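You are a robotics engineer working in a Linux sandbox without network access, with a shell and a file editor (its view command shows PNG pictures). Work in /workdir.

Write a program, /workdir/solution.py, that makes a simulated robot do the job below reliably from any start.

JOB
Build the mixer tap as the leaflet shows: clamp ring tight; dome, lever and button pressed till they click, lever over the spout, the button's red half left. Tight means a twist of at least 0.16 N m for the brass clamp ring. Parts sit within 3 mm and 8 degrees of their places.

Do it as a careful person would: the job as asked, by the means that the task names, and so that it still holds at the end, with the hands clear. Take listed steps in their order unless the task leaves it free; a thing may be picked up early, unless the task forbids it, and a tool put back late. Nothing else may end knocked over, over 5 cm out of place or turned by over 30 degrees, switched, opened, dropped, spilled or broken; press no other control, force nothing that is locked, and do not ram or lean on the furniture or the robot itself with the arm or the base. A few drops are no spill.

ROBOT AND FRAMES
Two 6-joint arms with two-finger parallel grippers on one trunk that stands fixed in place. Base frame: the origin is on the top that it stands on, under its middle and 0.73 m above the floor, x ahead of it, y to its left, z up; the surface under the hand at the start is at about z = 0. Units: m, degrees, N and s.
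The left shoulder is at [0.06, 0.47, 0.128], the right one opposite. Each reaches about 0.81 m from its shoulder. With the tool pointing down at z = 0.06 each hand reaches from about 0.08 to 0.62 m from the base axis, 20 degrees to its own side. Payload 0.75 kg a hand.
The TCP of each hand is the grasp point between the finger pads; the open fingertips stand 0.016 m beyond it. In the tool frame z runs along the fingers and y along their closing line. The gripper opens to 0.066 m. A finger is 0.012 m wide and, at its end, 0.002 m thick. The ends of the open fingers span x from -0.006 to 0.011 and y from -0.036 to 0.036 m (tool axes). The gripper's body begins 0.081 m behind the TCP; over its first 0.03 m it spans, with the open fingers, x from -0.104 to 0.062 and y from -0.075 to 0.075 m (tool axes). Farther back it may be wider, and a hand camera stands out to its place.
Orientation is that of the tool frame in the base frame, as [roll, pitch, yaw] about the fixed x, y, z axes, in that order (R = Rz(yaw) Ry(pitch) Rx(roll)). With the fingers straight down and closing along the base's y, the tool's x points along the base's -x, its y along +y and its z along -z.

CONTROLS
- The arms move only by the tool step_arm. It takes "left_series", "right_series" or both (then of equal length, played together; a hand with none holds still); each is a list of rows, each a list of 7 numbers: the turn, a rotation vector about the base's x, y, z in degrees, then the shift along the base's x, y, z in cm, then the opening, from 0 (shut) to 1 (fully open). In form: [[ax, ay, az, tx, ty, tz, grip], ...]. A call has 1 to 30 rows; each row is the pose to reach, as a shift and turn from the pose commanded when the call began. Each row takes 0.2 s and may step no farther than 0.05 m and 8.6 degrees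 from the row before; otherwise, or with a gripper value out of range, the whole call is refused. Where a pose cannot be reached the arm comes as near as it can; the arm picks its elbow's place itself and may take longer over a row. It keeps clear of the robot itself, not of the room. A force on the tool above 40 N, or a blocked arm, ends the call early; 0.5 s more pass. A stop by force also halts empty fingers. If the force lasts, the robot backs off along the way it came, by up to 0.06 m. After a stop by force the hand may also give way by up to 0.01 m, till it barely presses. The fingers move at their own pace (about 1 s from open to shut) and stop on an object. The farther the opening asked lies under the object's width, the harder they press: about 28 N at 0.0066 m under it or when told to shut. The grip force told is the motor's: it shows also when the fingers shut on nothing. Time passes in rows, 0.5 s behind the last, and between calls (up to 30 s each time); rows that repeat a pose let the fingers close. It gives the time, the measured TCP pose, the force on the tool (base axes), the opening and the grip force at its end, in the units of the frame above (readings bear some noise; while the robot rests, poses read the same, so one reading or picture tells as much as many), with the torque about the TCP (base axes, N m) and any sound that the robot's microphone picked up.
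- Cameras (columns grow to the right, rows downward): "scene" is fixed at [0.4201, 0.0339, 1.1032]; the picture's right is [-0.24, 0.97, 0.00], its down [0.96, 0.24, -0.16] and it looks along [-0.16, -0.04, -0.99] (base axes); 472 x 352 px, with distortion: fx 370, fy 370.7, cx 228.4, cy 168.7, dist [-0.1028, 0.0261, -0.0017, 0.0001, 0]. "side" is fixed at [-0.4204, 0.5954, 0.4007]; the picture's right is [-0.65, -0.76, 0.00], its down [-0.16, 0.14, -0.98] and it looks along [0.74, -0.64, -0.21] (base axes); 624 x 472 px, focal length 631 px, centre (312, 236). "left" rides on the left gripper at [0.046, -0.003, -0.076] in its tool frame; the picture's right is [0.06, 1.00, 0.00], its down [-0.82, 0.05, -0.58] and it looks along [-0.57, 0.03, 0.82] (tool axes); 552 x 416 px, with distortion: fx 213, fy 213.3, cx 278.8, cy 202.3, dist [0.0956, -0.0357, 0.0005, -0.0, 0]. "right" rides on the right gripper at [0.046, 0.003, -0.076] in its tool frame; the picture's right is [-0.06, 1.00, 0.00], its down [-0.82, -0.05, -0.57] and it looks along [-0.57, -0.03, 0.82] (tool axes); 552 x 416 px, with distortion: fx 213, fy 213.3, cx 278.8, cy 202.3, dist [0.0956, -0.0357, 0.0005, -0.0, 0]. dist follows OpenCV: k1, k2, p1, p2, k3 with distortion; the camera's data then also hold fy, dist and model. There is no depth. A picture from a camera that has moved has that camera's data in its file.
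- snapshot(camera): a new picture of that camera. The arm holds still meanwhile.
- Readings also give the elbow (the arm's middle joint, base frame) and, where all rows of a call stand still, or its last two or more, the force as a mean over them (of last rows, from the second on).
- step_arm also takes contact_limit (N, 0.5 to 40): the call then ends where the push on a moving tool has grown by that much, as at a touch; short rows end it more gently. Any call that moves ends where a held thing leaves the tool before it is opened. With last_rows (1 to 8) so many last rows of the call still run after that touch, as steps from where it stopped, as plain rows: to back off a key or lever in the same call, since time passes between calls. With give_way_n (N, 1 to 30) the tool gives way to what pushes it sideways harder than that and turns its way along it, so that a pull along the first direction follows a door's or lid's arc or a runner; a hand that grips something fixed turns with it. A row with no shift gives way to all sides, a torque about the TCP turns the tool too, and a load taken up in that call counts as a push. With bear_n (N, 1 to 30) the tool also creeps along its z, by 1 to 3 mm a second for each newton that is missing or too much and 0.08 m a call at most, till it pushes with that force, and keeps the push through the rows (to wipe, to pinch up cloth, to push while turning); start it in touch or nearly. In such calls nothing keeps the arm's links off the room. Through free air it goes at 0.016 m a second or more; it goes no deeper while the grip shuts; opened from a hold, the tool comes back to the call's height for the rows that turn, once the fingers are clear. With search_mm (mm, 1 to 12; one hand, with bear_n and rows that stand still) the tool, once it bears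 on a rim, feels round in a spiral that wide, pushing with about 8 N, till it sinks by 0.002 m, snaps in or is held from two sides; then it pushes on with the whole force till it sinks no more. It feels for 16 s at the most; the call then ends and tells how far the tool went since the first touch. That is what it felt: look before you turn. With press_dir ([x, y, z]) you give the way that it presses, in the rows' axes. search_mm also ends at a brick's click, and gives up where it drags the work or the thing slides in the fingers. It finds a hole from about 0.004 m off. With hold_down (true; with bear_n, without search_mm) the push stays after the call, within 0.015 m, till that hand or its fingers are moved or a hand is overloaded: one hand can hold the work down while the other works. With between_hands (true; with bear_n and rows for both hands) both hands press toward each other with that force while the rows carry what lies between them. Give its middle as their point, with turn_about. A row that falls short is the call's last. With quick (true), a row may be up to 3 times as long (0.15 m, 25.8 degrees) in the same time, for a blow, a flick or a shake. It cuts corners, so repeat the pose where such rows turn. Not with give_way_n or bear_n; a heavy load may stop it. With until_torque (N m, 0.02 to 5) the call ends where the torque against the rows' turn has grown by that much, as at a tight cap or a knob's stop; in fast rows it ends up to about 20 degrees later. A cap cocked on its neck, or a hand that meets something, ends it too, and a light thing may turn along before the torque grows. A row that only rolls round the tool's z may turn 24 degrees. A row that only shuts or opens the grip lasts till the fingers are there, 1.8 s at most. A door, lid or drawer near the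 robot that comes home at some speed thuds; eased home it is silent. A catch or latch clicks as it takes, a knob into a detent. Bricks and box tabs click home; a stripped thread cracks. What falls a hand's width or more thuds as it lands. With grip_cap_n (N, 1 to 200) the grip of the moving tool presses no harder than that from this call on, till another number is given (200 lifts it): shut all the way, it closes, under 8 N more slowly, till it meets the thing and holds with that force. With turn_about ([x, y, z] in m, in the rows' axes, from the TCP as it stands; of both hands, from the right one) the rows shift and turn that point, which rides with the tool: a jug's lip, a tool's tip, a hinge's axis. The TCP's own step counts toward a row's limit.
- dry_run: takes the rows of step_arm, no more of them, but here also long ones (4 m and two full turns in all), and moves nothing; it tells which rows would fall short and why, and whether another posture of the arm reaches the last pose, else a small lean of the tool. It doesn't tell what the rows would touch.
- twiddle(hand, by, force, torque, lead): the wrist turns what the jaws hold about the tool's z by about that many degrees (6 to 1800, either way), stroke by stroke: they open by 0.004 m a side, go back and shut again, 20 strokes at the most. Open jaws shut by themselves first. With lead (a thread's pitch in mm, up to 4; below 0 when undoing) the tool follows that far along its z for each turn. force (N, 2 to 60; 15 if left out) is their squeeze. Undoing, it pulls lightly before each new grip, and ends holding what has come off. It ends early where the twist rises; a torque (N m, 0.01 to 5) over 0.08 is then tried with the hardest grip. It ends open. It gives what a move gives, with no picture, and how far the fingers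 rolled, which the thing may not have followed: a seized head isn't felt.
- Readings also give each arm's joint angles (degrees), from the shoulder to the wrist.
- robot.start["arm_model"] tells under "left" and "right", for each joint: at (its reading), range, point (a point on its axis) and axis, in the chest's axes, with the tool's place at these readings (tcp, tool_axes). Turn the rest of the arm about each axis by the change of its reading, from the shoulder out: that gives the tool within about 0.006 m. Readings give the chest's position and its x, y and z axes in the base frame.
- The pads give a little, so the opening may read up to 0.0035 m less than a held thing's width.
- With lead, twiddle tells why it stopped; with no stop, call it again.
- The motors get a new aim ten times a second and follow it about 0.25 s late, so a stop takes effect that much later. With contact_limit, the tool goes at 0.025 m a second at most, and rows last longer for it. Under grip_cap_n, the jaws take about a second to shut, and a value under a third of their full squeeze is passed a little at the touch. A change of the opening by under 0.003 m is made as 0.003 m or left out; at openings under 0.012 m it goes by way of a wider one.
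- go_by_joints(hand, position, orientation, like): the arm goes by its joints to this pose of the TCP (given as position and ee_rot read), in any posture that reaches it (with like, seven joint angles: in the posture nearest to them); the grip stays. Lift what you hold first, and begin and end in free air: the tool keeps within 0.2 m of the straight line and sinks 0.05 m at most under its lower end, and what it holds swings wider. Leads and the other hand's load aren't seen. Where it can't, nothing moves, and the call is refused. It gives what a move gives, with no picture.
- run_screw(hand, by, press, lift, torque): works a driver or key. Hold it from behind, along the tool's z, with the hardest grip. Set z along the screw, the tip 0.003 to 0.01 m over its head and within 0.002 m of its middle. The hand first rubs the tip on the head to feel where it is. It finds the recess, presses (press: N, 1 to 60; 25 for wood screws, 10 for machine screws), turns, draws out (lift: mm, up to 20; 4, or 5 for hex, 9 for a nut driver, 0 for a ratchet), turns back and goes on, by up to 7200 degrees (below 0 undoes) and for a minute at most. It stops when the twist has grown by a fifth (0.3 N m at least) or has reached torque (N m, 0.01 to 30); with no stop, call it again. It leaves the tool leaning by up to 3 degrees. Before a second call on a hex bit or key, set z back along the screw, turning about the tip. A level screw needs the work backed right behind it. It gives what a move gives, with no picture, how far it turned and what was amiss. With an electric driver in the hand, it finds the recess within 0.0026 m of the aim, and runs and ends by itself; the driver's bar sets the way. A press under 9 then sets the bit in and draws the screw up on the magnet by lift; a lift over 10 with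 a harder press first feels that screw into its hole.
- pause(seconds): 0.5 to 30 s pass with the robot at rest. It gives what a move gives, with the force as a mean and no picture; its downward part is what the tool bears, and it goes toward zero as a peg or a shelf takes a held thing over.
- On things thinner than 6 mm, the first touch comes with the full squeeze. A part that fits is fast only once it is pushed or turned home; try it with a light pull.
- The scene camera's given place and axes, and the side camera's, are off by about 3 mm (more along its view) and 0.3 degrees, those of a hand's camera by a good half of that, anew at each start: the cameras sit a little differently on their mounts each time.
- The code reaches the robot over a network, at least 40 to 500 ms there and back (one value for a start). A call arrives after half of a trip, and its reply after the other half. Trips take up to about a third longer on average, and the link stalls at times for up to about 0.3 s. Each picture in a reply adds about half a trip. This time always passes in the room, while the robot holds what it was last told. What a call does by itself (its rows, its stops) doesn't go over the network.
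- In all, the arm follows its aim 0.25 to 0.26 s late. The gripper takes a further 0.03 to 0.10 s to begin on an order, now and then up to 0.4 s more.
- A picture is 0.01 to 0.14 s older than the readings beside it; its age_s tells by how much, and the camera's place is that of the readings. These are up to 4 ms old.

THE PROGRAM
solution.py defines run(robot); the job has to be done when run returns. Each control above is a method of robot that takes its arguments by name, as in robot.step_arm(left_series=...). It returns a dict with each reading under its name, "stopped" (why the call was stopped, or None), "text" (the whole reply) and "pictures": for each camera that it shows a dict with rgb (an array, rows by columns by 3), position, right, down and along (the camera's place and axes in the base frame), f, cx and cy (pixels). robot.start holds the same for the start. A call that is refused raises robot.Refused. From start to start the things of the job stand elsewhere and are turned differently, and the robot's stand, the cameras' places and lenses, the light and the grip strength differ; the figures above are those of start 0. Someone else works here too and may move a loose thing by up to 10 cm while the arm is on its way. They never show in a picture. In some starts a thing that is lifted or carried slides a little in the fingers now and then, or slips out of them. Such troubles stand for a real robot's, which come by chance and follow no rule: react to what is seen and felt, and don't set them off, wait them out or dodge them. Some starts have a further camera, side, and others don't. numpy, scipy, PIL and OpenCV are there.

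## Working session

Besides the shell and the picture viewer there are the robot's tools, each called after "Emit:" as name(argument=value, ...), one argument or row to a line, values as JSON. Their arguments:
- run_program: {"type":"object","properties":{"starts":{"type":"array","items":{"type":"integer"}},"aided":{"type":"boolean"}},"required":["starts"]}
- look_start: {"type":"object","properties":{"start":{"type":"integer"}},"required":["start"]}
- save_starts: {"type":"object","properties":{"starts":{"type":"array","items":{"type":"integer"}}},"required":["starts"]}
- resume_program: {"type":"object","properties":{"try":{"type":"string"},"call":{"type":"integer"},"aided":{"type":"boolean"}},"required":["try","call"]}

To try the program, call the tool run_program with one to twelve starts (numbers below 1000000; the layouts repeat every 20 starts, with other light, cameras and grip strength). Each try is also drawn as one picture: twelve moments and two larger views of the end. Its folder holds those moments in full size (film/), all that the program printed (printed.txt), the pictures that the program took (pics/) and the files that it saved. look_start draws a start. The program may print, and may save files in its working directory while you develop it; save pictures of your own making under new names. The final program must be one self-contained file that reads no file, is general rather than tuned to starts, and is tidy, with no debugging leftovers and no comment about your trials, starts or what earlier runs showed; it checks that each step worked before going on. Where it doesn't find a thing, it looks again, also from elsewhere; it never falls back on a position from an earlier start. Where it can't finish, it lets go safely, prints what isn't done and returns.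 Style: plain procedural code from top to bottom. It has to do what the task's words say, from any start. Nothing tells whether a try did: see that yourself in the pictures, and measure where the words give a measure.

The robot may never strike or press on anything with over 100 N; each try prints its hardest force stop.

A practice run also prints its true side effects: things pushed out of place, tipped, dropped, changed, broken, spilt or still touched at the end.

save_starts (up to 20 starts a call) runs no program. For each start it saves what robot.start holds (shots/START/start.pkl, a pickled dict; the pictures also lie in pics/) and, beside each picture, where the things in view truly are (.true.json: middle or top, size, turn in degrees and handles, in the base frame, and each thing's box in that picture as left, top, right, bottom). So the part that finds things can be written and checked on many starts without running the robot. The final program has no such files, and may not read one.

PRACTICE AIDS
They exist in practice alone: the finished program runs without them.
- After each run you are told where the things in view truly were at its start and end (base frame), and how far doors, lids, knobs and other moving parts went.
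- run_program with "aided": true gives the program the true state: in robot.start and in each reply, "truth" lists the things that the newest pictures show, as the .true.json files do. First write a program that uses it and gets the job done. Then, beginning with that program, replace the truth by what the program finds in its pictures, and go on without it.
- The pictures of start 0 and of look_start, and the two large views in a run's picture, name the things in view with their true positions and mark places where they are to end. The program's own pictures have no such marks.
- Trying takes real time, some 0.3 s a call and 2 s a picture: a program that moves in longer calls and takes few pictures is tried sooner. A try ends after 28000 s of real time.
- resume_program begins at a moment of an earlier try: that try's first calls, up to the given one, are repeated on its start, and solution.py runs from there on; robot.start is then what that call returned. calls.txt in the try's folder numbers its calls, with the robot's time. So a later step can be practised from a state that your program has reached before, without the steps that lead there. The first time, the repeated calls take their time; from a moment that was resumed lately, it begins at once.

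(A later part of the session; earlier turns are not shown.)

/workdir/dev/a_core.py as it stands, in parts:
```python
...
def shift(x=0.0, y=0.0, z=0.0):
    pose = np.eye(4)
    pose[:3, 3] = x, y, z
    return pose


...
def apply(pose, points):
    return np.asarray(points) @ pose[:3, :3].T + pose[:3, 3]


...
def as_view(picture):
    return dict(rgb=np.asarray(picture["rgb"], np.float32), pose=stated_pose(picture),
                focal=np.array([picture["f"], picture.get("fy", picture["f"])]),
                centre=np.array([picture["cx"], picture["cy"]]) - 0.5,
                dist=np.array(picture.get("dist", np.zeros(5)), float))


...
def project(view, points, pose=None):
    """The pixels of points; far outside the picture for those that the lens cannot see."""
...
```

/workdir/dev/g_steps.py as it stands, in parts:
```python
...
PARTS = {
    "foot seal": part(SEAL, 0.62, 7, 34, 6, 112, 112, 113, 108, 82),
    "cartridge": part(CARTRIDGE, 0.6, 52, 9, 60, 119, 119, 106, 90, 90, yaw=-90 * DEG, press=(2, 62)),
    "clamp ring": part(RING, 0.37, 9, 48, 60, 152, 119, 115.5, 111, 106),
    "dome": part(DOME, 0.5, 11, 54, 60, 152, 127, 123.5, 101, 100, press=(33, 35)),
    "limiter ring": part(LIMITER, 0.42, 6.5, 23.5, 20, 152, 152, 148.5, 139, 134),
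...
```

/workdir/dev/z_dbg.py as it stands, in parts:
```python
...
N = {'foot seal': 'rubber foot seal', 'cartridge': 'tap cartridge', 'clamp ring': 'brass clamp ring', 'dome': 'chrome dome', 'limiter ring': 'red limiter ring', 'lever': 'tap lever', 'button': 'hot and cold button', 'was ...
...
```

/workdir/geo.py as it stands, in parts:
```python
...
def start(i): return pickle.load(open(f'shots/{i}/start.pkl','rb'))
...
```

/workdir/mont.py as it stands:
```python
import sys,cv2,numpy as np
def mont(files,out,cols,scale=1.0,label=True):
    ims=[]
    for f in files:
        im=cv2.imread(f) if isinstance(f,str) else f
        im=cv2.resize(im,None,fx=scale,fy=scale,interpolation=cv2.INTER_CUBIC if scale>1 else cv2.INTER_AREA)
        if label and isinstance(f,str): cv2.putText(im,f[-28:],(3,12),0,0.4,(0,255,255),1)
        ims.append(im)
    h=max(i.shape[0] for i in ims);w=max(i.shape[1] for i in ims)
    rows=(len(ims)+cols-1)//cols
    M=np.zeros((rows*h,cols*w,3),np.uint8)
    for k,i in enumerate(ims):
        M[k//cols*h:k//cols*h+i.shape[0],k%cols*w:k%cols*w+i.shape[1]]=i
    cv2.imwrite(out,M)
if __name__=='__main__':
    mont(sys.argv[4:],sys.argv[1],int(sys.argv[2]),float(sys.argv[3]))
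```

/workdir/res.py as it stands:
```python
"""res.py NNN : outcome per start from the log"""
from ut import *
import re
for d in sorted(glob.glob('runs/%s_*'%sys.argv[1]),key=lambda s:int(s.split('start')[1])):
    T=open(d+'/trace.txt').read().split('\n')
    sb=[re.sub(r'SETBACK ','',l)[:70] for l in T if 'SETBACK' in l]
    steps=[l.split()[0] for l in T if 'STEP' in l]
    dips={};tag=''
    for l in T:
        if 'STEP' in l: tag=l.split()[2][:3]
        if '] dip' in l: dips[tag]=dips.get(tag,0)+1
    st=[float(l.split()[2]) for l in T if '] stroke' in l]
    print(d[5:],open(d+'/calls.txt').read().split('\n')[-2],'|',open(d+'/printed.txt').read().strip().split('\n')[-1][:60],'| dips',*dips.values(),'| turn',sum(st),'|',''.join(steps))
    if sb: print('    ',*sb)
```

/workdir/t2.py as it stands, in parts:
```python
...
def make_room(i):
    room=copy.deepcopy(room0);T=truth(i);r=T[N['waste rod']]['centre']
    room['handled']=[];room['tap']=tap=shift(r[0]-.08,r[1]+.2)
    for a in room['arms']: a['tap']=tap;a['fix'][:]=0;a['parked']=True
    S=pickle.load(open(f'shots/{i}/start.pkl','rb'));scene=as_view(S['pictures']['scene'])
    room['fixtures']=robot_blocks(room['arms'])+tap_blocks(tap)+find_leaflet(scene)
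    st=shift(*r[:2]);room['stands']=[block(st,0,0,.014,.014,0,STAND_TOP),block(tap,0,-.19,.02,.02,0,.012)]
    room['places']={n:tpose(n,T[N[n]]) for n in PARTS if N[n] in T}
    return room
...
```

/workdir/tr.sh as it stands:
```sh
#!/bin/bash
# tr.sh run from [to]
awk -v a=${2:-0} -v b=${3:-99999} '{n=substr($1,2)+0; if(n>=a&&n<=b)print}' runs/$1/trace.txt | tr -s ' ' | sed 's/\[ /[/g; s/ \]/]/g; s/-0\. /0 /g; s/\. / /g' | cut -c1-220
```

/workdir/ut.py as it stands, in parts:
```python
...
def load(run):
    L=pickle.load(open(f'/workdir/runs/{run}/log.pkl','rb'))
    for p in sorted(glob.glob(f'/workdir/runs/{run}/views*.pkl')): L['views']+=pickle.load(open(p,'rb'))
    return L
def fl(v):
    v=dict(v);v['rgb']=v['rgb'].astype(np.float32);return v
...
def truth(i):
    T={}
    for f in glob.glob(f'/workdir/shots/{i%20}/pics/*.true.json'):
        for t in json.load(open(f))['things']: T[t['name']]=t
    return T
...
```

Emit:
run_program(
  starts=[121,124,133,126,130,135,120,122,123,138],
  aided=true,
)

```text
start 121: the program ran to its end; ended at 789 s after 533 calls; force stops 0; side effects: none; picture: runs/028_start121/film.png
truly, at the start (base frame, m): rubber foot seal middle [0.534, 0.051, 0.004], turned 113.0 degrees; tap cartridge middle [0.348, 0.382, 0.031], turned 97.0 degrees; red limiter ring middle [0.075, 0.178, 0.005], turned 116.0 degrees; pop-up waste rod middle [0.465, -0.15, 0.049], turned -90.0 degrees; brass clamp ring middle [0.298, 0.276, 0.01], turned -21.0 degrees; chrome dome middle [0.318, -0.115, 0.018], turned 9.0 degrees; tap lever middle [0.466, -0.287, 0.015], turned 71.0 degrees; hot and cold button middle [0.473, -0.094, 0.007], turned -167.0 degrees; mixer tap leaflet middle [0.68, 0.062, 0.133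], turned -92.0 degrees
truly, at the end (base frame, m): rubber foot seal middle [0.386, 0.05, 0.086], turned 128.0 degrees; tap cartridge middle [0.386, 0.051, 0.121], turned -90.0 degrees; red limiter ring middle [0.384, 0.05, 0.138], turned -62.0 degrees; pop-up waste rod middle [0.435, 0.05, 0.063], turned 17.0 degrees; brass clamp ring middle [0.385, 0.05, 0.116], turned 127.0 degrees; chrome dome middle [0.385, 0.05, 0.118], turned 54.0 degrees; tap lever middle [0.353, 0.05, 0.15], turned -90.0 degrees; hot and cold button middle [0.384, 0.051, 0.166], turned -93.0 degrees
lever: it has moved
The tap is built.

start 124: the program ran to its end; ended at 1107 s after 664 calls; force stops 0; side effects: none; picture: runs/028_start124/film.png
truly, at the start (base frame, m): rubber foot seal middle [0.321, 0.203, 0.004], turned 9.0 degrees; tap cartridge middle [0.292, 0.371, 0.031], turned -89.0 degrees; red limiter ring middle [0.425, 0.051, 0.005], turned 95.0 degrees; pop-up waste rod middle [0.365, -0.15, 0.049], turned -90.0 degrees; brass clamp ring middle [0.134, 0.268, 0.01], turned -27.0 degrees; chrome dome middle [0.215, -0.197, 0.018], turned -148.0 degrees; tap lever middle [0.289, -0.376, 0.015], turned -89.0 degrees; hot and cold button middle [0.424, -0.189, 0.007], turned -166.0 degrees; mixer tap leaflet middle [0.562, 0.056, 0.133], turned -87.0 degrees
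truly, at the end (base frame, m): rubber foot seal middle [0.285, 0.05, 0.086], turned 9.0 degrees; tap cartridge middle [0.286, 0.05, 0.121], turned -91.0 degrees; red limiter ring middle [0.284, 0.05, 0.138], turned -2.0 degrees; pop-up waste rod middle [0.335, 0.05, 0.063], turned 148.0 degrees; brass clamp ring middle [0.285, 0.05, 0.116], turned 42.0 degrees; chrome dome middle [0.285, 0.05, 0.118], turned -35.0 degrees; tap lever middle [0.253, 0.051, 0.15], turned -92.0 degrees; hot and cold button middle [0.284, 0.05, 0.166], turned -91.0 degrees
cartridge: it has moved
waste rod: it is nowhere to be seen
waste rod: out of reach
waste rod: it is nowhere to be seen
Stopped: out of reach
Not done: waste rod

start 133: the program ran to its end; ended at 666 s after 490 calls; force stops 0; side effects: none; picture: runs/028_start133/film.png
truly, at the start (base frame, m): rubber foot seal middle [0.374, 0.374, 0.004], turned 131.0 degrees; tap cartridge middle [0.519, 0.362, 0.031], turned 46.0 degrees; red limiter ring middle [0.171, 0.11, 0.005], turned -132.0 degrees; pop-up waste rod middle [0.465, -0.15, 0.049], turned -90.0 degrees; brass clamp ring middle [0.351, 0.229, 0.01], turned 93.0 degrees; chrome dome middle [0.227, -0.046, 0.018], turned 13.0 degrees; tap lever middle [0.467, -0.294, 0.015], turned -77.0 degrees; hot and cold button middle [0.508, 0.012, 0.007], turned -163.0 degrees; mixer tap leaflet middle [0.691, -0.066, 0.133], turned -88.0 degrees
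truly, at the end (base frame, m): rubber foot seal middle [0.385, 0.05, 0.086], turned -3.0 degrees; tap cartridge middle [0.386, 0.051, 0.121], turned -91.0 degrees; red limiter ring middle [0.385, 0.051, 0.138], turned 123.0 degrees; pop-up waste rod middle [0.435, 0.05, 0.063], turned 40.0 degrees; brass clamp ring middle [0.385, 0.05, 0.116], turned -148.0 degrees; chrome dome middle [0.385, 0.05, 0.118], turned -32.0 degrees; tap lever middle [0.353, 0.051, 0.15], turned -90.0 degrees; hot and cold button middle [0.384, 0.051, 0.166], turned -91.0 degrees
The tap is built.

start 126: the program ran to its end; ended at 1241 s after 600 calls; force stops 9, the hardest at 91 N; side effects: none; picture: runs/028_start126/film.png
truly, at the start (base frame, m): rubber foot seal middle [0.238, 0.424, 0.004], turned 43.0 degrees; tap cartridge middle [0.252, 0.278, 0.031], turned 7.0 degrees; red limiter ring middle [0.23, 0.216, 0.005], turned 20.0 degrees; pop-up waste rod middle [0.265, -0.15, 0.049], turned -90.0 degrees; brass clamp ring middle [0.316, 0.007, 0.01], turned -116.0 degrees; chrome dome middle [-0.082, -0.077, 0.018], turned 41.0 degrees; tap lever middle [0.204, -0.343, 0.015], turned 42.0 degrees; hot and cold button middle [0.072, -0.226, 0.007], turned -122.0 degrees; mixer tap leaflet middle [0.481, 0.087, 0.133], turned -90.0 degrees
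truly, at the end (base frame, m): rubber foot seal middle [0.185, 0.05, 0.086], turned -14.0 degrees; tap cartridge middle [0.187, 0.05, 0.121], turned -91.0 degrees; red limiter ring middle [0.185, 0.05, 0.138], turned -9.0 degrees; pop-up waste rod middle [0.235, 0.05, 0.063], turned 174.0 degrees; brass clamp ring middle [0.185, 0.05, 0.116], turned -146.0 degrees; chrome dome middle [0.185, 0.05, 0.118], turned 68.0 degrees; tap lever middle [0.154, 0.051, 0.15], turned -92.0 degrees; hot and cold button middle [0.185, 0.05, 0.166], turned -85.0 degrees; mixer tap leaflet middle [0.482, 0.087, 0.133], turned -90.0 degrees
The tap is built.

start 130: the program ran to its end; ended at 819 s after 632 calls; force stops 0; side effects: none; picture: runs/028_start130/film.png
truly, at the start (base frame, m): rubber foot seal middle [0.148, 0.315, 0.004], turned -132.0 degrees; tap cartridge middle [0.126, 0.175, 0.031], turned -129.0 degrees; red limiter ring middle [0.32, 0.217, 0.005], turned -135.0 degrees; pop-up waste rod middle [0.265, -0.25, 0.049], turned -90.0 degrees; brass clamp ring middle [0.311, 0.094, 0.01], turned 142.0 degrees; chrome dome middle [-0.119, -0.193, 0.018], turned 33.0 degrees; tap lever middle [0.219, -0.413, 0.015], turned -22.0 degrees; hot and cold button middle [0.052, -0.213, 0.007], turned -96.0 degrees; mixer tap leaflet middle [0.481, -0.02, 0.133], turned -94.0 degrees
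truly, at the end (base frame, m): rubber foot seal middle [0.185, -0.049, 0.086], turned -29.0 degrees; tap cartridge middle [0.186, -0.05, 0.121], turned -93.0 degrees; red limiter ring middle [0.185, -0.049, 0.138], turned 21.0 degrees; pop-up waste rod middle [0.235, -0.05, 0.063], turned -135.0 degrees; brass clamp ring middle [0.185, -0.05, 0.116], turned 18.0 degrees; chrome dome middle [0.185, -0.05, 0.118], turned 2.0 degrees; tap lever middle [0.154, -0.05, 0.15], turned -90.0 degrees; hot and cold button middle [0.185, -0.05, 0.166], turned -89.0 degrees
The tap is built.

start 135: the program ran to its end; ended at 694 s after 318 calls; force stops 0; side effects: none; picture: runs/028_start135/film.png
truly, at the start (base frame, m): rubber foot seal middle [0.128, 0.239, 0.004], turned 116.0 degrees; tap cartridge middle [0.048, 0.079, 0.031], turned -130.0 degrees; red limiter ring middle [0.137, 0.146, 0.005], turned 43.0 degrees; pop-up waste rod middle [0.365, -0.1, 0.049], turned -90.0 degrees; brass clamp ring middle [0.33, 0.295, 0.01], turned -44.0 degrees; chrome dome middle [0.187, -0.116, 0.018], turned -126.0 degrees; tap lever middle [0.295, -0.28, 0.015], turned -11.0 degrees; hot and cold button middle [0.332, -0.048, 0.007], turned 146.0 degrees; mixer tap leaflet middle [0.588, 0.137, 0.133], turned -91.0 degrees
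truly, at the end (base frame, m): rubber foot seal middle [0.286, 0.1, 0.109], turned 98.0 degrees; tap cartridge middle [0.048, 0.079, 0.031], turned -130.0 degrees; red limiter ring middle [0.137, 0.146, 0.005], turned 43.0 degrees; pop-up waste rod middle [0.365, -0.1, 0.049], turned -90.0 degrees; brass clamp ring middle [0.33, 0.295, 0.01], turned -44.0 degrees; chrome dome middle [0.187, -0.116, 0.018], turned -126.0 degrees; tap lever middle [0.295, -0.28, 0.015], turned -11.0 degrees; hot and cold button middle [0.332, -0.048, 0.007], turned 146.0 degrees; mixer tap leaflet middle [0.588, 0.137, 0.133], turned -91.0 degrees
cartridge: no hand can get at it
cartridge: no hand can get at it
cartridge: no hand can get at it
cartridge: no hand can get at it
cartridge: it is nowhere to be seen
cartridge: no hand can get at it
cartridge: no hand can get at it
cartridge: no hand can get at it
cartridge: no hand can get at it
cartridge: it is nowhere to be seen
Not done: cartridge, clamp ring, dome, limiter ring, lever, button, waste rod

start 120: the program ran to its end; ended at 722 s after 507 calls; force stops 0; side effects: none; picture: runs/028_start120/film.png
truly, at the start (base frame, m): rubber foot seal middle [0.458, -0.017, 0.004], turned 137.0 degrees; tap cartridge middle [0.458, 0.24, 0.031], turned -145.0 degrees; red limiter ring middle [0.373, 0.169, 0.005], turned -56.0 degrees; pop-up waste rod middle [0.415, -0.2, 0.049], turned -90.0 degrees; brass clamp ring middle [0.214, 0.379, 0.01], turned -87.0 degrees; chrome dome middle [0.246, -0.185, 0.018], turned -20.0 degrees; tap lever middle [0.348, -0.364, 0.015], turned -176.0 degrees; hot and cold button middle [0.415, -0.29, 0.007], turned 70.0 degrees; mixer tap leaflet middle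 [0.612, 0.019, 0.133], turned -87.0 degrees
truly, at the end (base frame, m): tap cartridge middle [0.336, 0.0, 0.121], turned -93.0 degrees; red limiter ring middle [0.335, 0.0, 0.138], turned 84.0 degrees; pop-up waste rod middle [0.385, 0.0, 0.063], turned 141.0 degrees; brass clamp ring middle [0.335, 0.0, 0.116], turned 109.0 degrees; chrome dome middle [0.335, 0.0, 0.118], turned 174.0 degrees; tap lever middle [0.304, 0.0, 0.15], turned -90.0 degrees; hot and cold button middle [0.334, 0.0, 0.166], turned -91.0 degrees
The tap is built.

start 122: the program ran to its end; ended at 633 s after 519 calls; force stops 0; side effects: none; picture: runs/028_start122/film.png
truly, at the start (base frame, m): rubber foot seal middle [0.091, 0.124, 0.004], turned 138.0 degrees; tap cartridge middle [0.286, 0.096, 0.031], turned -111.0 degrees; red limiter ring middle [0.223, 0.219, 0.005], turned 48.0 degrees; pop-up waste rod middle [0.265, -0.2, 0.049], turned -90.0 degrees; brass clamp ring middle [0.273, 0.329, 0.01], turned -174.0 degrees; chrome dome middle [0.084, -0.167, 0.018], turned 89.0 degrees; tap lever middle [0.228, -0.351, 0.015], turned -117.0 degrees; hot and cold button middle [0.252, -0.274, 0.007], turned 72.0 degrees; mixer tap leaflet middle [0.463, 0.075, 0.133], turned -99.0 degrees
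truly, at the end (base frame, m): rubber foot seal middle [0.185, 0.0, 0.086], turned 135.0 degrees; tap cartridge middle [0.186, -0.001, 0.121], turned -90.0 degrees; red limiter ring middle [0.185, 0.0, 0.138], turned 18.0 degrees; pop-up waste rod middle [0.235, 0.0, 0.063], turned -137.0 degrees; brass clamp ring middle [0.185, 0.0, 0.116], turned -143.0 degrees; chrome dome middle [0.185, 0.0, 0.118], turned -2.0 degrees; tap lever middle [0.154, 0.0, 0.15], turned -91.0 degrees; hot and cold button middle [0.185, -0.001, 0.166], turned -92.0 degrees; mixer tap leaflet middle [0.463, 0.075, 0.133], turned -99.0 degrees
The tap is built.

start 123: the program ran to its end; ended at 893 s after 561 calls; force stops 0; side effects: none; picture: runs/028_start123/film.png
truly, at the start (base frame, m): rubber foot seal middle [0.048, 0.216, 0.004], turned -167.0 degrees; tap cartridge middle [0.269, 0.312, 0.031], turned 130.0 degrees; red limiter ring middle [0.154, 0.335, 0.005], turned -111.0 degrees; pop-up waste rod middle [0.265, -0.15, 0.049], turned -90.0 degrees; brass clamp ring middle [0.249, 0.219, 0.01], turned -85.0 degrees; chrome dome middle [0.036, -0.102, 0.018], turned 96.0 degrees; tap lever middle [0.266, -0.228, 0.015], turned 109.0 degrees; hot and cold button middle [0.309, -0.075, 0.007], turned 85.0 degrees; mixer tap leaflet middle [0.451, 0.125, 0.133], turned -88.0 degrees
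truly, at the end (base frame, m): rubber foot seal middle [0.185, 0.05, 0.086], turned 166.0 degrees; tap cartridge middle [0.187, 0.049, 0.121], turned -91.0 degrees; red limiter ring middle [0.186, 0.049, 0.138], turned -63.0 degrees; pop-up waste rod middle [0.235, 0.05, 0.063], turned 144.0 degrees; brass clamp ring middle [0.185, 0.05, 0.116], turned -7.0 degrees; chrome dome middle [0.185, 0.05, 0.118], turned 11.0 degrees; tap lever middle [0.154, 0.05, 0.15], turned -91.0 degrees; hot and cold button middle [0.185, 0.049, 0.166], turned -91.0 degrees; mixer tap leaflet middle [0.451, 0.125, 0.133], turned -88.0 degrees
foot seal: stopped in row 5 (left hand): the held thing left the tool; the commanded pose is now the measured one
The tap is built.

start 138: the program ran to its end; ended at 799 s after 493 calls; force stops 0; side effects: none; picture: runs/028_start138/film.png
truly, at the start (base frame, m): rubber foot seal middle [0.141, 0.238, 0.004], turned 142.0 degrees; tap cartridge middle [0.032, 0.248, 0.031], turned -85.0 degrees; red limiter ring middle [0.34, 0.213, 0.005], turned -137.0 degrees; pop-up waste rod middle [0.365, -0.15, 0.049], turned -90.0 degrees; brass clamp ring middle [0.233, 0.241, 0.01], turned 145.0 degrees; chrome dome middle [0.189, -0.089, 0.018], turned -100.0 degrees; tap lever middle [0.255, -0.227, 0.015], turned 106.0 degrees; hot and cold button middle [0.383, -0.09, 0.007], turned 73.0 degrees; mixer tap leaflet middle [0.556, 0.114, 0.133], turned -105.0 degrees
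truly, at the end (base frame, m): rubber foot seal middle [0.285, 0.05, 0.086], turned 157.0 degrees; tap cartridge middle [0.287, 0.051, 0.121], turned -90.0 degrees; red limiter ring middle [0.285, 0.051, 0.138], turned 179.0 degrees; pop-up waste rod middle [0.335, 0.05, 0.063], turned 131.0 degrees; brass clamp ring middle [0.285, 0.05, 0.116], turned 84.0 degrees; chrome dome middle [0.285, 0.05, 0.118], turned -84.0 degrees; tap lever middle [0.254, 0.05, 0.15], turned -89.0 degrees; hot and cold button middle [0.285, 0.051, 0.166], turned -87.0 degrees; mixer tap leaflet middle [0.556, 0.114, 0.133], turned -105.0 degrees
The tap is built.
```

```bash
cd /workdir && python3 res.py 028 | cut -c1-260; grep -n -i -E "force|blocked|stopped" runs/028_start126/trace.txt | cut -c1-260 | head -20
```

```text
028_start120 507 722.0 s step_arm | The tap is built. | dips 1 1 1 1 1 1 4 1 | turn 1093.0 | [33][67][123][214][271][309][375][468]
028_start121 533 789.5 s step_arm | The tap is built. | dips 1 1 1 2 1 1 1 1 | turn 1098.0 | [33][73][121][209][285][324][406][494]
     [335] lever it has moved
028_start122 519 633.0 s step_arm | The tap is built. | dips 1 1 2 1 1 1 2 1 | turn 1100.0 | [33][68][126][231][288][331][382][475]
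028_start123 561 893.1 s step_arm | The tap is built. | dips 1 1 1 1 1 1 7 1 | turn 1079.0 | [33][86][141][212][274][312][374][515]
     [49] foot seal stopped in row 5 (left hand): the held thing left the t
028_start124 664 1107.2 s step_arm | Not done: waste rod | dips 1 1 1 2 1 1 1 1 | turn 1082.0 | [33][73][138][213][290][323][377][460]
     [85] cartridge it has moved [618] waste rod it is nowhere to be seen [639] waste rod out of reach [662] waste rod it is nowhere to be seen
028_start126 600 1241.3 s step_arm | The tap is built. | dips 1 1 2 1 1 1 1 1 | turn 1078.0 | [33][64][118][215][275][312][490][550]
028_start130 632 818.5 s step_arm | The tap is built. | dips 1 1 9 2 3 1 2 1 | turn 1086.0 | [33][69][119][340][413][476][533][589]
028_start133 490 665.7 s step_arm | The tap is built. | dips 1 1 1 1 1 1 1 1 | turn 1083.0 | [33][68][115][196][262][292][381][438]
028_start135 318 693.9 s step_arm | Not done: cartridge, clamp ring, dome, limiter ring, lever,  | dips 1 | turn 0 | [39][78]
     [87] cartridge no hand can get at it [96] cartridge no hand can get at it [105] cartridge no hand can get at it [114] cartridge no hand can get at it [195] cartridge it is nowhere to be seen [209] cartridge no hand can get at it [218] cartridge no hand ca
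028_start138 493 798.6 s step_arm | The tap is built. | dips 1 1 1 1 4 1 1 1 | turn 1087.0 | [33][61][112][181][235][312][366][454]
79:[207]    >> step_arm  stopped in row 22 (left hand): the torque grew by the amount asked; the commanded pose is now the measured one
127:[320]    >> step_arm  stopped in row 4 (left hand): the force on the tool passed its limit at 53 N (the readings are from after the stop); the commanded pose is now the measured one
138:[325]    >> step_arm  stopped in row 10 (left hand): the force on the tool passed its limit at 40 N (the readings are from after the stop); the commanded pose is now the measured one
141:[326]    >> step_arm  stopped in row 11 (right hand): the force on the tool passed its limit at 91 N (the readings are from after the stop); the commanded pose is now the measured one
149:[332]    >> step_arm  stopped in row 5 (left hand): the force on the tool passed its limit at 48 N (the readings are from after the stop); the commanded pose is now the measured one
158:[338]    >> step_arm  stopped in row 9 (left hand): the force on the tool passed its limit at 75 N (the readings are from after the stop); the commanded pose is now the measured one
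247:[396]    >> step_arm  stopped in row 4 (right hand): the force on the tool passed its limit at 63 N (the readings are from after the stop); the commanded pose is now the measured one
251:[397]    >> step_arm  stopped in row 3 (right hand): the force on the tool passed its limit at 51 N (the readings are from after the stop); the commanded pose is now the measured one
292:[424]    >> step_arm  stopped in row 3 (right hand): the force on the tool passed its limit at 62 N (the readings are from after the stop); the commanded pose is now the measured one
304:[427]    >> step_arm  stopped in row 4 (right hand): the force on the tool passed its limit at 58 N (the readings are from after the stop); the commanded pose is now the measured one
```

```bash
cd /workdir && ./tr.sh 028_start135 60 130; echo; ./tr.sh 028_start124 510 600 | cut -c1-170
```

```text
[61] held 0.467 [-0.5 -0.7 1 -0.2 0 0.] ERR [-1.3 0.4 1.8] yaw 0 | true [1 0 116.5] tilt 1
[73] held 0.46 [0.6 -0.2 1 -0.4 -0.2 -0.] ERR [0.7 0.9 1.] yaw 0 | true [2 0 110.5] tilt 1
[73] dip 0.1115 4.7
[74] sunk 0.1116
[76] plan left 0.0003 lean 0.0 yaws -60.0 -60.0
[78] on tap 0.8 0.588 [0 1 25.4 -0.2 -0.3 0.] ERR [-1 1 2.9] yaw 0 | true [1 0 104.5] tilt 16
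[78] STEP cartridge
[78] plan left 0.289 lean 0.0 yaws 180.0 180.0
[81] inspect cartridge 0.0 0.858 0.633 tilt 0.0224 ERR [-0.2 1 0.] yaw 131 | true [-238.1 -20 0.] tilt 0
[81] plan left 0.941 lean 18.0 yaws -45.0 -45.0
[85] sight 0.926 0.639 ERR [0 2.4 -0.] yaw 133 | true [-238.1 -20 0.] tilt 0
[85] lug 0.0859 0.0546 ERR [0 2.4 -0.] yaw 138 | true [-238.1 -20 0.] tilt 0
[85] plan left 1.31 lean 18.0 yaws -120.0 -120.0
[87] sight 0.647 0.634 ERR [0.7 1.4 0.] yaw 136 | true [-238.1 -20 0.] tilt 0
[87] lug 0.269 0.1756 ERR [0.7 1.4 0.] yaw 27 | true [-238.1 -20 0.] tilt 0
[87] SETBACK cartridge no hand can get at it
[88] plan left 0.1618 lean 0.0 yaws 180.0 180.0
[90] inspect cartridge 0.0 0.847 0.673 tilt 0.0482 ERR [-0.1 1.2 0.] yaw 133 | true [-238.1 -20 0.] tilt 0
[90] plan left 0.942 lean 18.0 yaws -45.0 -45.0
[94] sight 0.918 0.624 ERR [0 2.8 -0.] yaw 134 | true [-238.1 -20 0.] tilt 0
[94] lug 0.0726 0.0637 ERR [0 2.8 -0.] yaw 138 | true [-238.1 -20 0.] tilt 0
[94] plan left 1.31 lean 18.0 yaws -120.0 -120.0
[96] sight 0.643 0.667 ERR [0.7 1.3 -0.] yaw 134 | true [-238.1 -20 0.] tilt 0
[96] lug 0.205 0.1424 ERR [0.7 1.3 -0.] yaw 24 | true [-238.1 -20 0.] tilt 0
[96] SETBACK cartridge no hand can get at it
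[97] plan left 0.1618 lean 0.0 yaws 180.0 180.0
[99] inspect cartridge 0.0 0.838 0.632 tilt 0.0839 ERR [-0.2 1.2 0.] yaw 131 | true [-238.1 -20 0.] tilt 0
[99] plan left 0.941 lean 18.0 yaws -45.0 -45.0
[103] sight 0.929 0.616 ERR [0.2 2.7 -0.] yaw 132 | true [-238.1 -20 0.] tilt 0
[103] lug 0.1134 0.0287 ERR [0.2 2.7 -0.] yaw 138 | true [-238.1 -20 0.] tilt 0
[103] plan left 1.31 lean 18.0 yaws -120.0 -120.0
[105] sight 0.637 0.647 ERR [0.7 1.4 0.] yaw 138 | true [-238.1 -20 0.] tilt 0
[105] lug 0.1852 0.178 ERR [0.7 1.4 0.] yaw 21 | true [-238.1 -20 0.] tilt 0
[105] SETBACK cartridge no hand can get at it
[106] plan left 0.1618 lean 0.0 yaws 180.0 180.0
[108] inspect cartridge 0.0 0.848 0.648 tilt 0.0589 ERR [-0.2 1.3 0.] yaw 129 | true [-238.1 -20 0.] tilt 0
[108] plan left 0.942 lean 18.0 yaws -45.0 -45.0
[112] sight 0.928 0.612 ERR [0.2 2.7 -0.] yaw 126 | true [-238.1 -20 0.] tilt 0
[112] lug 0.0633 0.0382 ERR [0.2 2.7 -0.] yaw 138 | true [-238.1 -20 0.] tilt 0
[112] plan left 1.31 lean 18.0 yaws -120.0 -120.0
[114] sight 0.648 0.629 ERR [0.7 1.3 0.] yaw 136 | true [-238.1 -20 0.] tilt 0
[114] lug 0.1716 0.149 ERR [0.7 1.3 0.] yaw 18 | true [-238.1 -20 0.] tilt 0
[114] SETBACK cartridge no hand can get at it
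[115] plan left 0.1618 lean 0.0 yaws 180.0 180.0
[117] inspect cartridge 0.0 0.845 0.625 tilt 0.053 ERR [-0.1 1.2 0.] yaw 129 | true [-238.1 -20 0.] tilt 0
[119] lead 0.697 [46.5 84 0.]
[119] plan left 1.03 lean 0.0 yaws -60.0 -60.0
[121] inspect cartridge 0.0 0.923 0.628 tilt 0.0773 ERR [0.1 1.8 -0.] yaw 131 | true [-238.1 -20 0.] tilt 0
[121] inspect cartridge 90.0 0.633 0.27 tilt 90.0 ERR [-3.1 8.9 -13.5] yaw -106 | true [-238.1 -20 0.] tilt 0
[121] lead 0.617 [46.5 80.5 0.]
[121] lead 0.411 [500.5 345 0.]
[121] plan left 0.0 lean 0.0 yaws -15.0 -15.0
[123] lead 0.524 [67.3 71.5 17.5]
[123] lead 0.501 [67.3 96 17.5]
[123] lead 0.21 [510.4 147.9 17.5]
[123] plan left 0.0009 lean 0.0 yaws -75.0 -75.0
[125] lead 0.738 [48.4 85.2 0.]
[125] lead 0.624 [48.2 81.2 0.]
[125] lead 0.468 [-180 105 0.]
[125] lead 0.65 [-183.5 121.6 17.5]
[125] plan left 0.0002 lean 0.0 yaws -120.0 -120.0
[128] lead 0.61 [-180.5 129.6 17.5]
[128] plan left 0.0633 lean 0.0 yaws 180.0 180.0
[130] lead 0.584 [41.2 59.1 17.5]
[130] plan left 0.0011 lean 0.0 yaws -120.0 -120.0

[511] plan right 0.0001 lean 0.0 yaws 45.0 45.0
[513] plan right 0.0655 lean 0.0 yaws 105.0 105.0
[515] plan left 0.4 lean 0.0 yaws -60.0 -60.0
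[520] plan right 0.4 lean 0.0 yaws 60.0 60.0
[522] lead 0.627 [-217.5 515.6 3.]
[522] plan left 0.4 lean 0.0 yaws 165.0 165.0
[525] lead 0.53 [-265.4 480.5 3.]
[525] plan left 0.94 lean 18.0 yaws -135.0 -135.0
[527] inspect waste rod 87.0 0.65 0.361 tilt 87.0 ERR [-506.1 384.7 -57.7] yaw 0 | true [50 0 18.] tilt 0
[527] lead 0.483 [-265.4 399 3.]
[527] plan left 0.005 lean 0.0 yaws 180.0 180.0
[528] >> step_arm left hand out of reach, approached as far as the arm can: row 10 (row 10: joint 1 at its end (1 is at the shoulder); short by 0.003 m and 6.0 degrees)
[528] plan left 0.0006 lean 0.0 yaws -60.0 -60.0
[529] >> step_arm left hand out of reach, approached as far as the arm can: row 1 (row 1: joint 1 at its end (1 is at the shoulder); short by 0.022 m and 7.0 degrees)
[529] plan left 0.0011 lean 0.0 yaws -45.0 -45.0
[530] >> step_arm left hand out of reach, approached as far as the arm can: row 1 (row 1: joint 1 at its end (1 is at the shoulder); short by 0.025 m and 7.0 degrees)
[530] plan right 0.4 lean 0.0 yaws 60.0 60.0
[533] lead 0.69 [-26 119.4 3.]
[533] plan left 1.34 lean 18.0 yaws -45.0 -45.0
[536] lead 0.496 [329 79.6 3.]
[536] lead 0.449 [433 -149.9 3.]
[536] plan right 0.401 lean 0.0 yaws 45.0 45.0
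[539] lead 0.468 [669.8 -191.3 3.]
[539] lead 0.404 [420.7 32.3 3.]
[539] lead 0.317 [603.9 -203.4 3.]
[539] plan left 0.401 lean 0.0 yaws -75.0 -75.0
[542] plan right 0.401 lean 0.0 yaws 60.0 60.0
[545] lead 0.7 [-172.5 223.9 3.]
[545] plan left 0.401 lean 0.0 yaws -120.0 -120.0
[549] lead 0.678 [-237.3 112.2 3.]
[549] plan left 0.001 lean 0.0 yaws -135.0 -135.0
[551] lead 0.584 [-262.4 80.5 3.]
[551] plan left 0.0072 lean 0.0 yaws -105.0 -105.0
[553] plan right 0.401 lean 0.0 yaws 90.0 90.0
[557] lead 0.749 [-174 -261.4 3.]
[557] plan right 0.0001 lean 0.0 yaws 135.0 135.0
[559] lead 0.659 [-175.5 -19.1 3.]
[559] plan right 0.904 lean 18.0 yaws 75.0 75.0
[561] lead 0.648 [-175.5 -128.9 3.]
[561] plan right 1.1 lean 18.0 yaws 15.0 15.0
[563] plan left 0.4 lean 0.0 yaws -30.0 -30.0
[567] lead 0.1948 [400.1 276.6 3.]
[567] plan left 0.0 lean 0.0 yaws -15.0 -15.0
[569] lead 0.264 [350 -1.9 3.]
[569] lead 0.239 [274.6 49 21.]
[569] lead 0.206 [552.6 284.1 3.]
[569] plan left 0.353 lean 0.0 yaws 165.0 165.0
[571] lead 0.665 [-172.5 285.9 3.]
[571] plan left 0.0 lean 0.0 yaws -135.0 -135.0
[573] lead 0.427 [-172.5 400.4 3.]
[573] lead 0.356 [-97.9 22.4 3.]
[573] plan right 0.4 lean 0.0 yaws 30.0 30.0
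[576] plan right 0.0001 lean 0.0 yaws 45.0 45.0
[578] plan right 0.0 lean 0.0 yaws 75.0 75.0
[580] lead 0.29 [218.1 15.4 21.]
[580] lead 0.216 [150.5 27.4 3.]
[580] lead 0.1576 [428 -84.1 3.]
[580] plan right 0.0001 lean 0.0 yaws 15.0 15.0
[582] lead 0.508 [557.1 -182 3.]
[582] lead 0.206 [381.5 -70.6 3.]
[582] lead 0.1429 [300 -58.6 3.]
[582] plan left 0.401 lean 0.0 yaws -120.0 -120.0
[585] lead 0.695 [75 -38.4 3.]
[585] plan left 1.36 lean 18.0 yaws 180.0 180.0
[588] lead 0.661 [-177 357.5 3.]
[588] plan left 0.0005 lean 0.0 yaws -150.0 -150.0
[591] lead 0.655 [-27.9 -104.4 3.]
[591] plan right 1.93 lean 18.0 yaws 75.0 75.0
[595] plan right 0.344 lean 0.0 yaws -165.0 -165.0
[597] lead 0.237 [278.5 -521.6 3.]
[597] plan right 0.0003 lean 0.0 yaws 120.0 120.0
[599] lead 0.666 [-178.5 -352.7 3.]
[599] plan right 0.0003 lean 0.0 yaws 150.0 150.0
```

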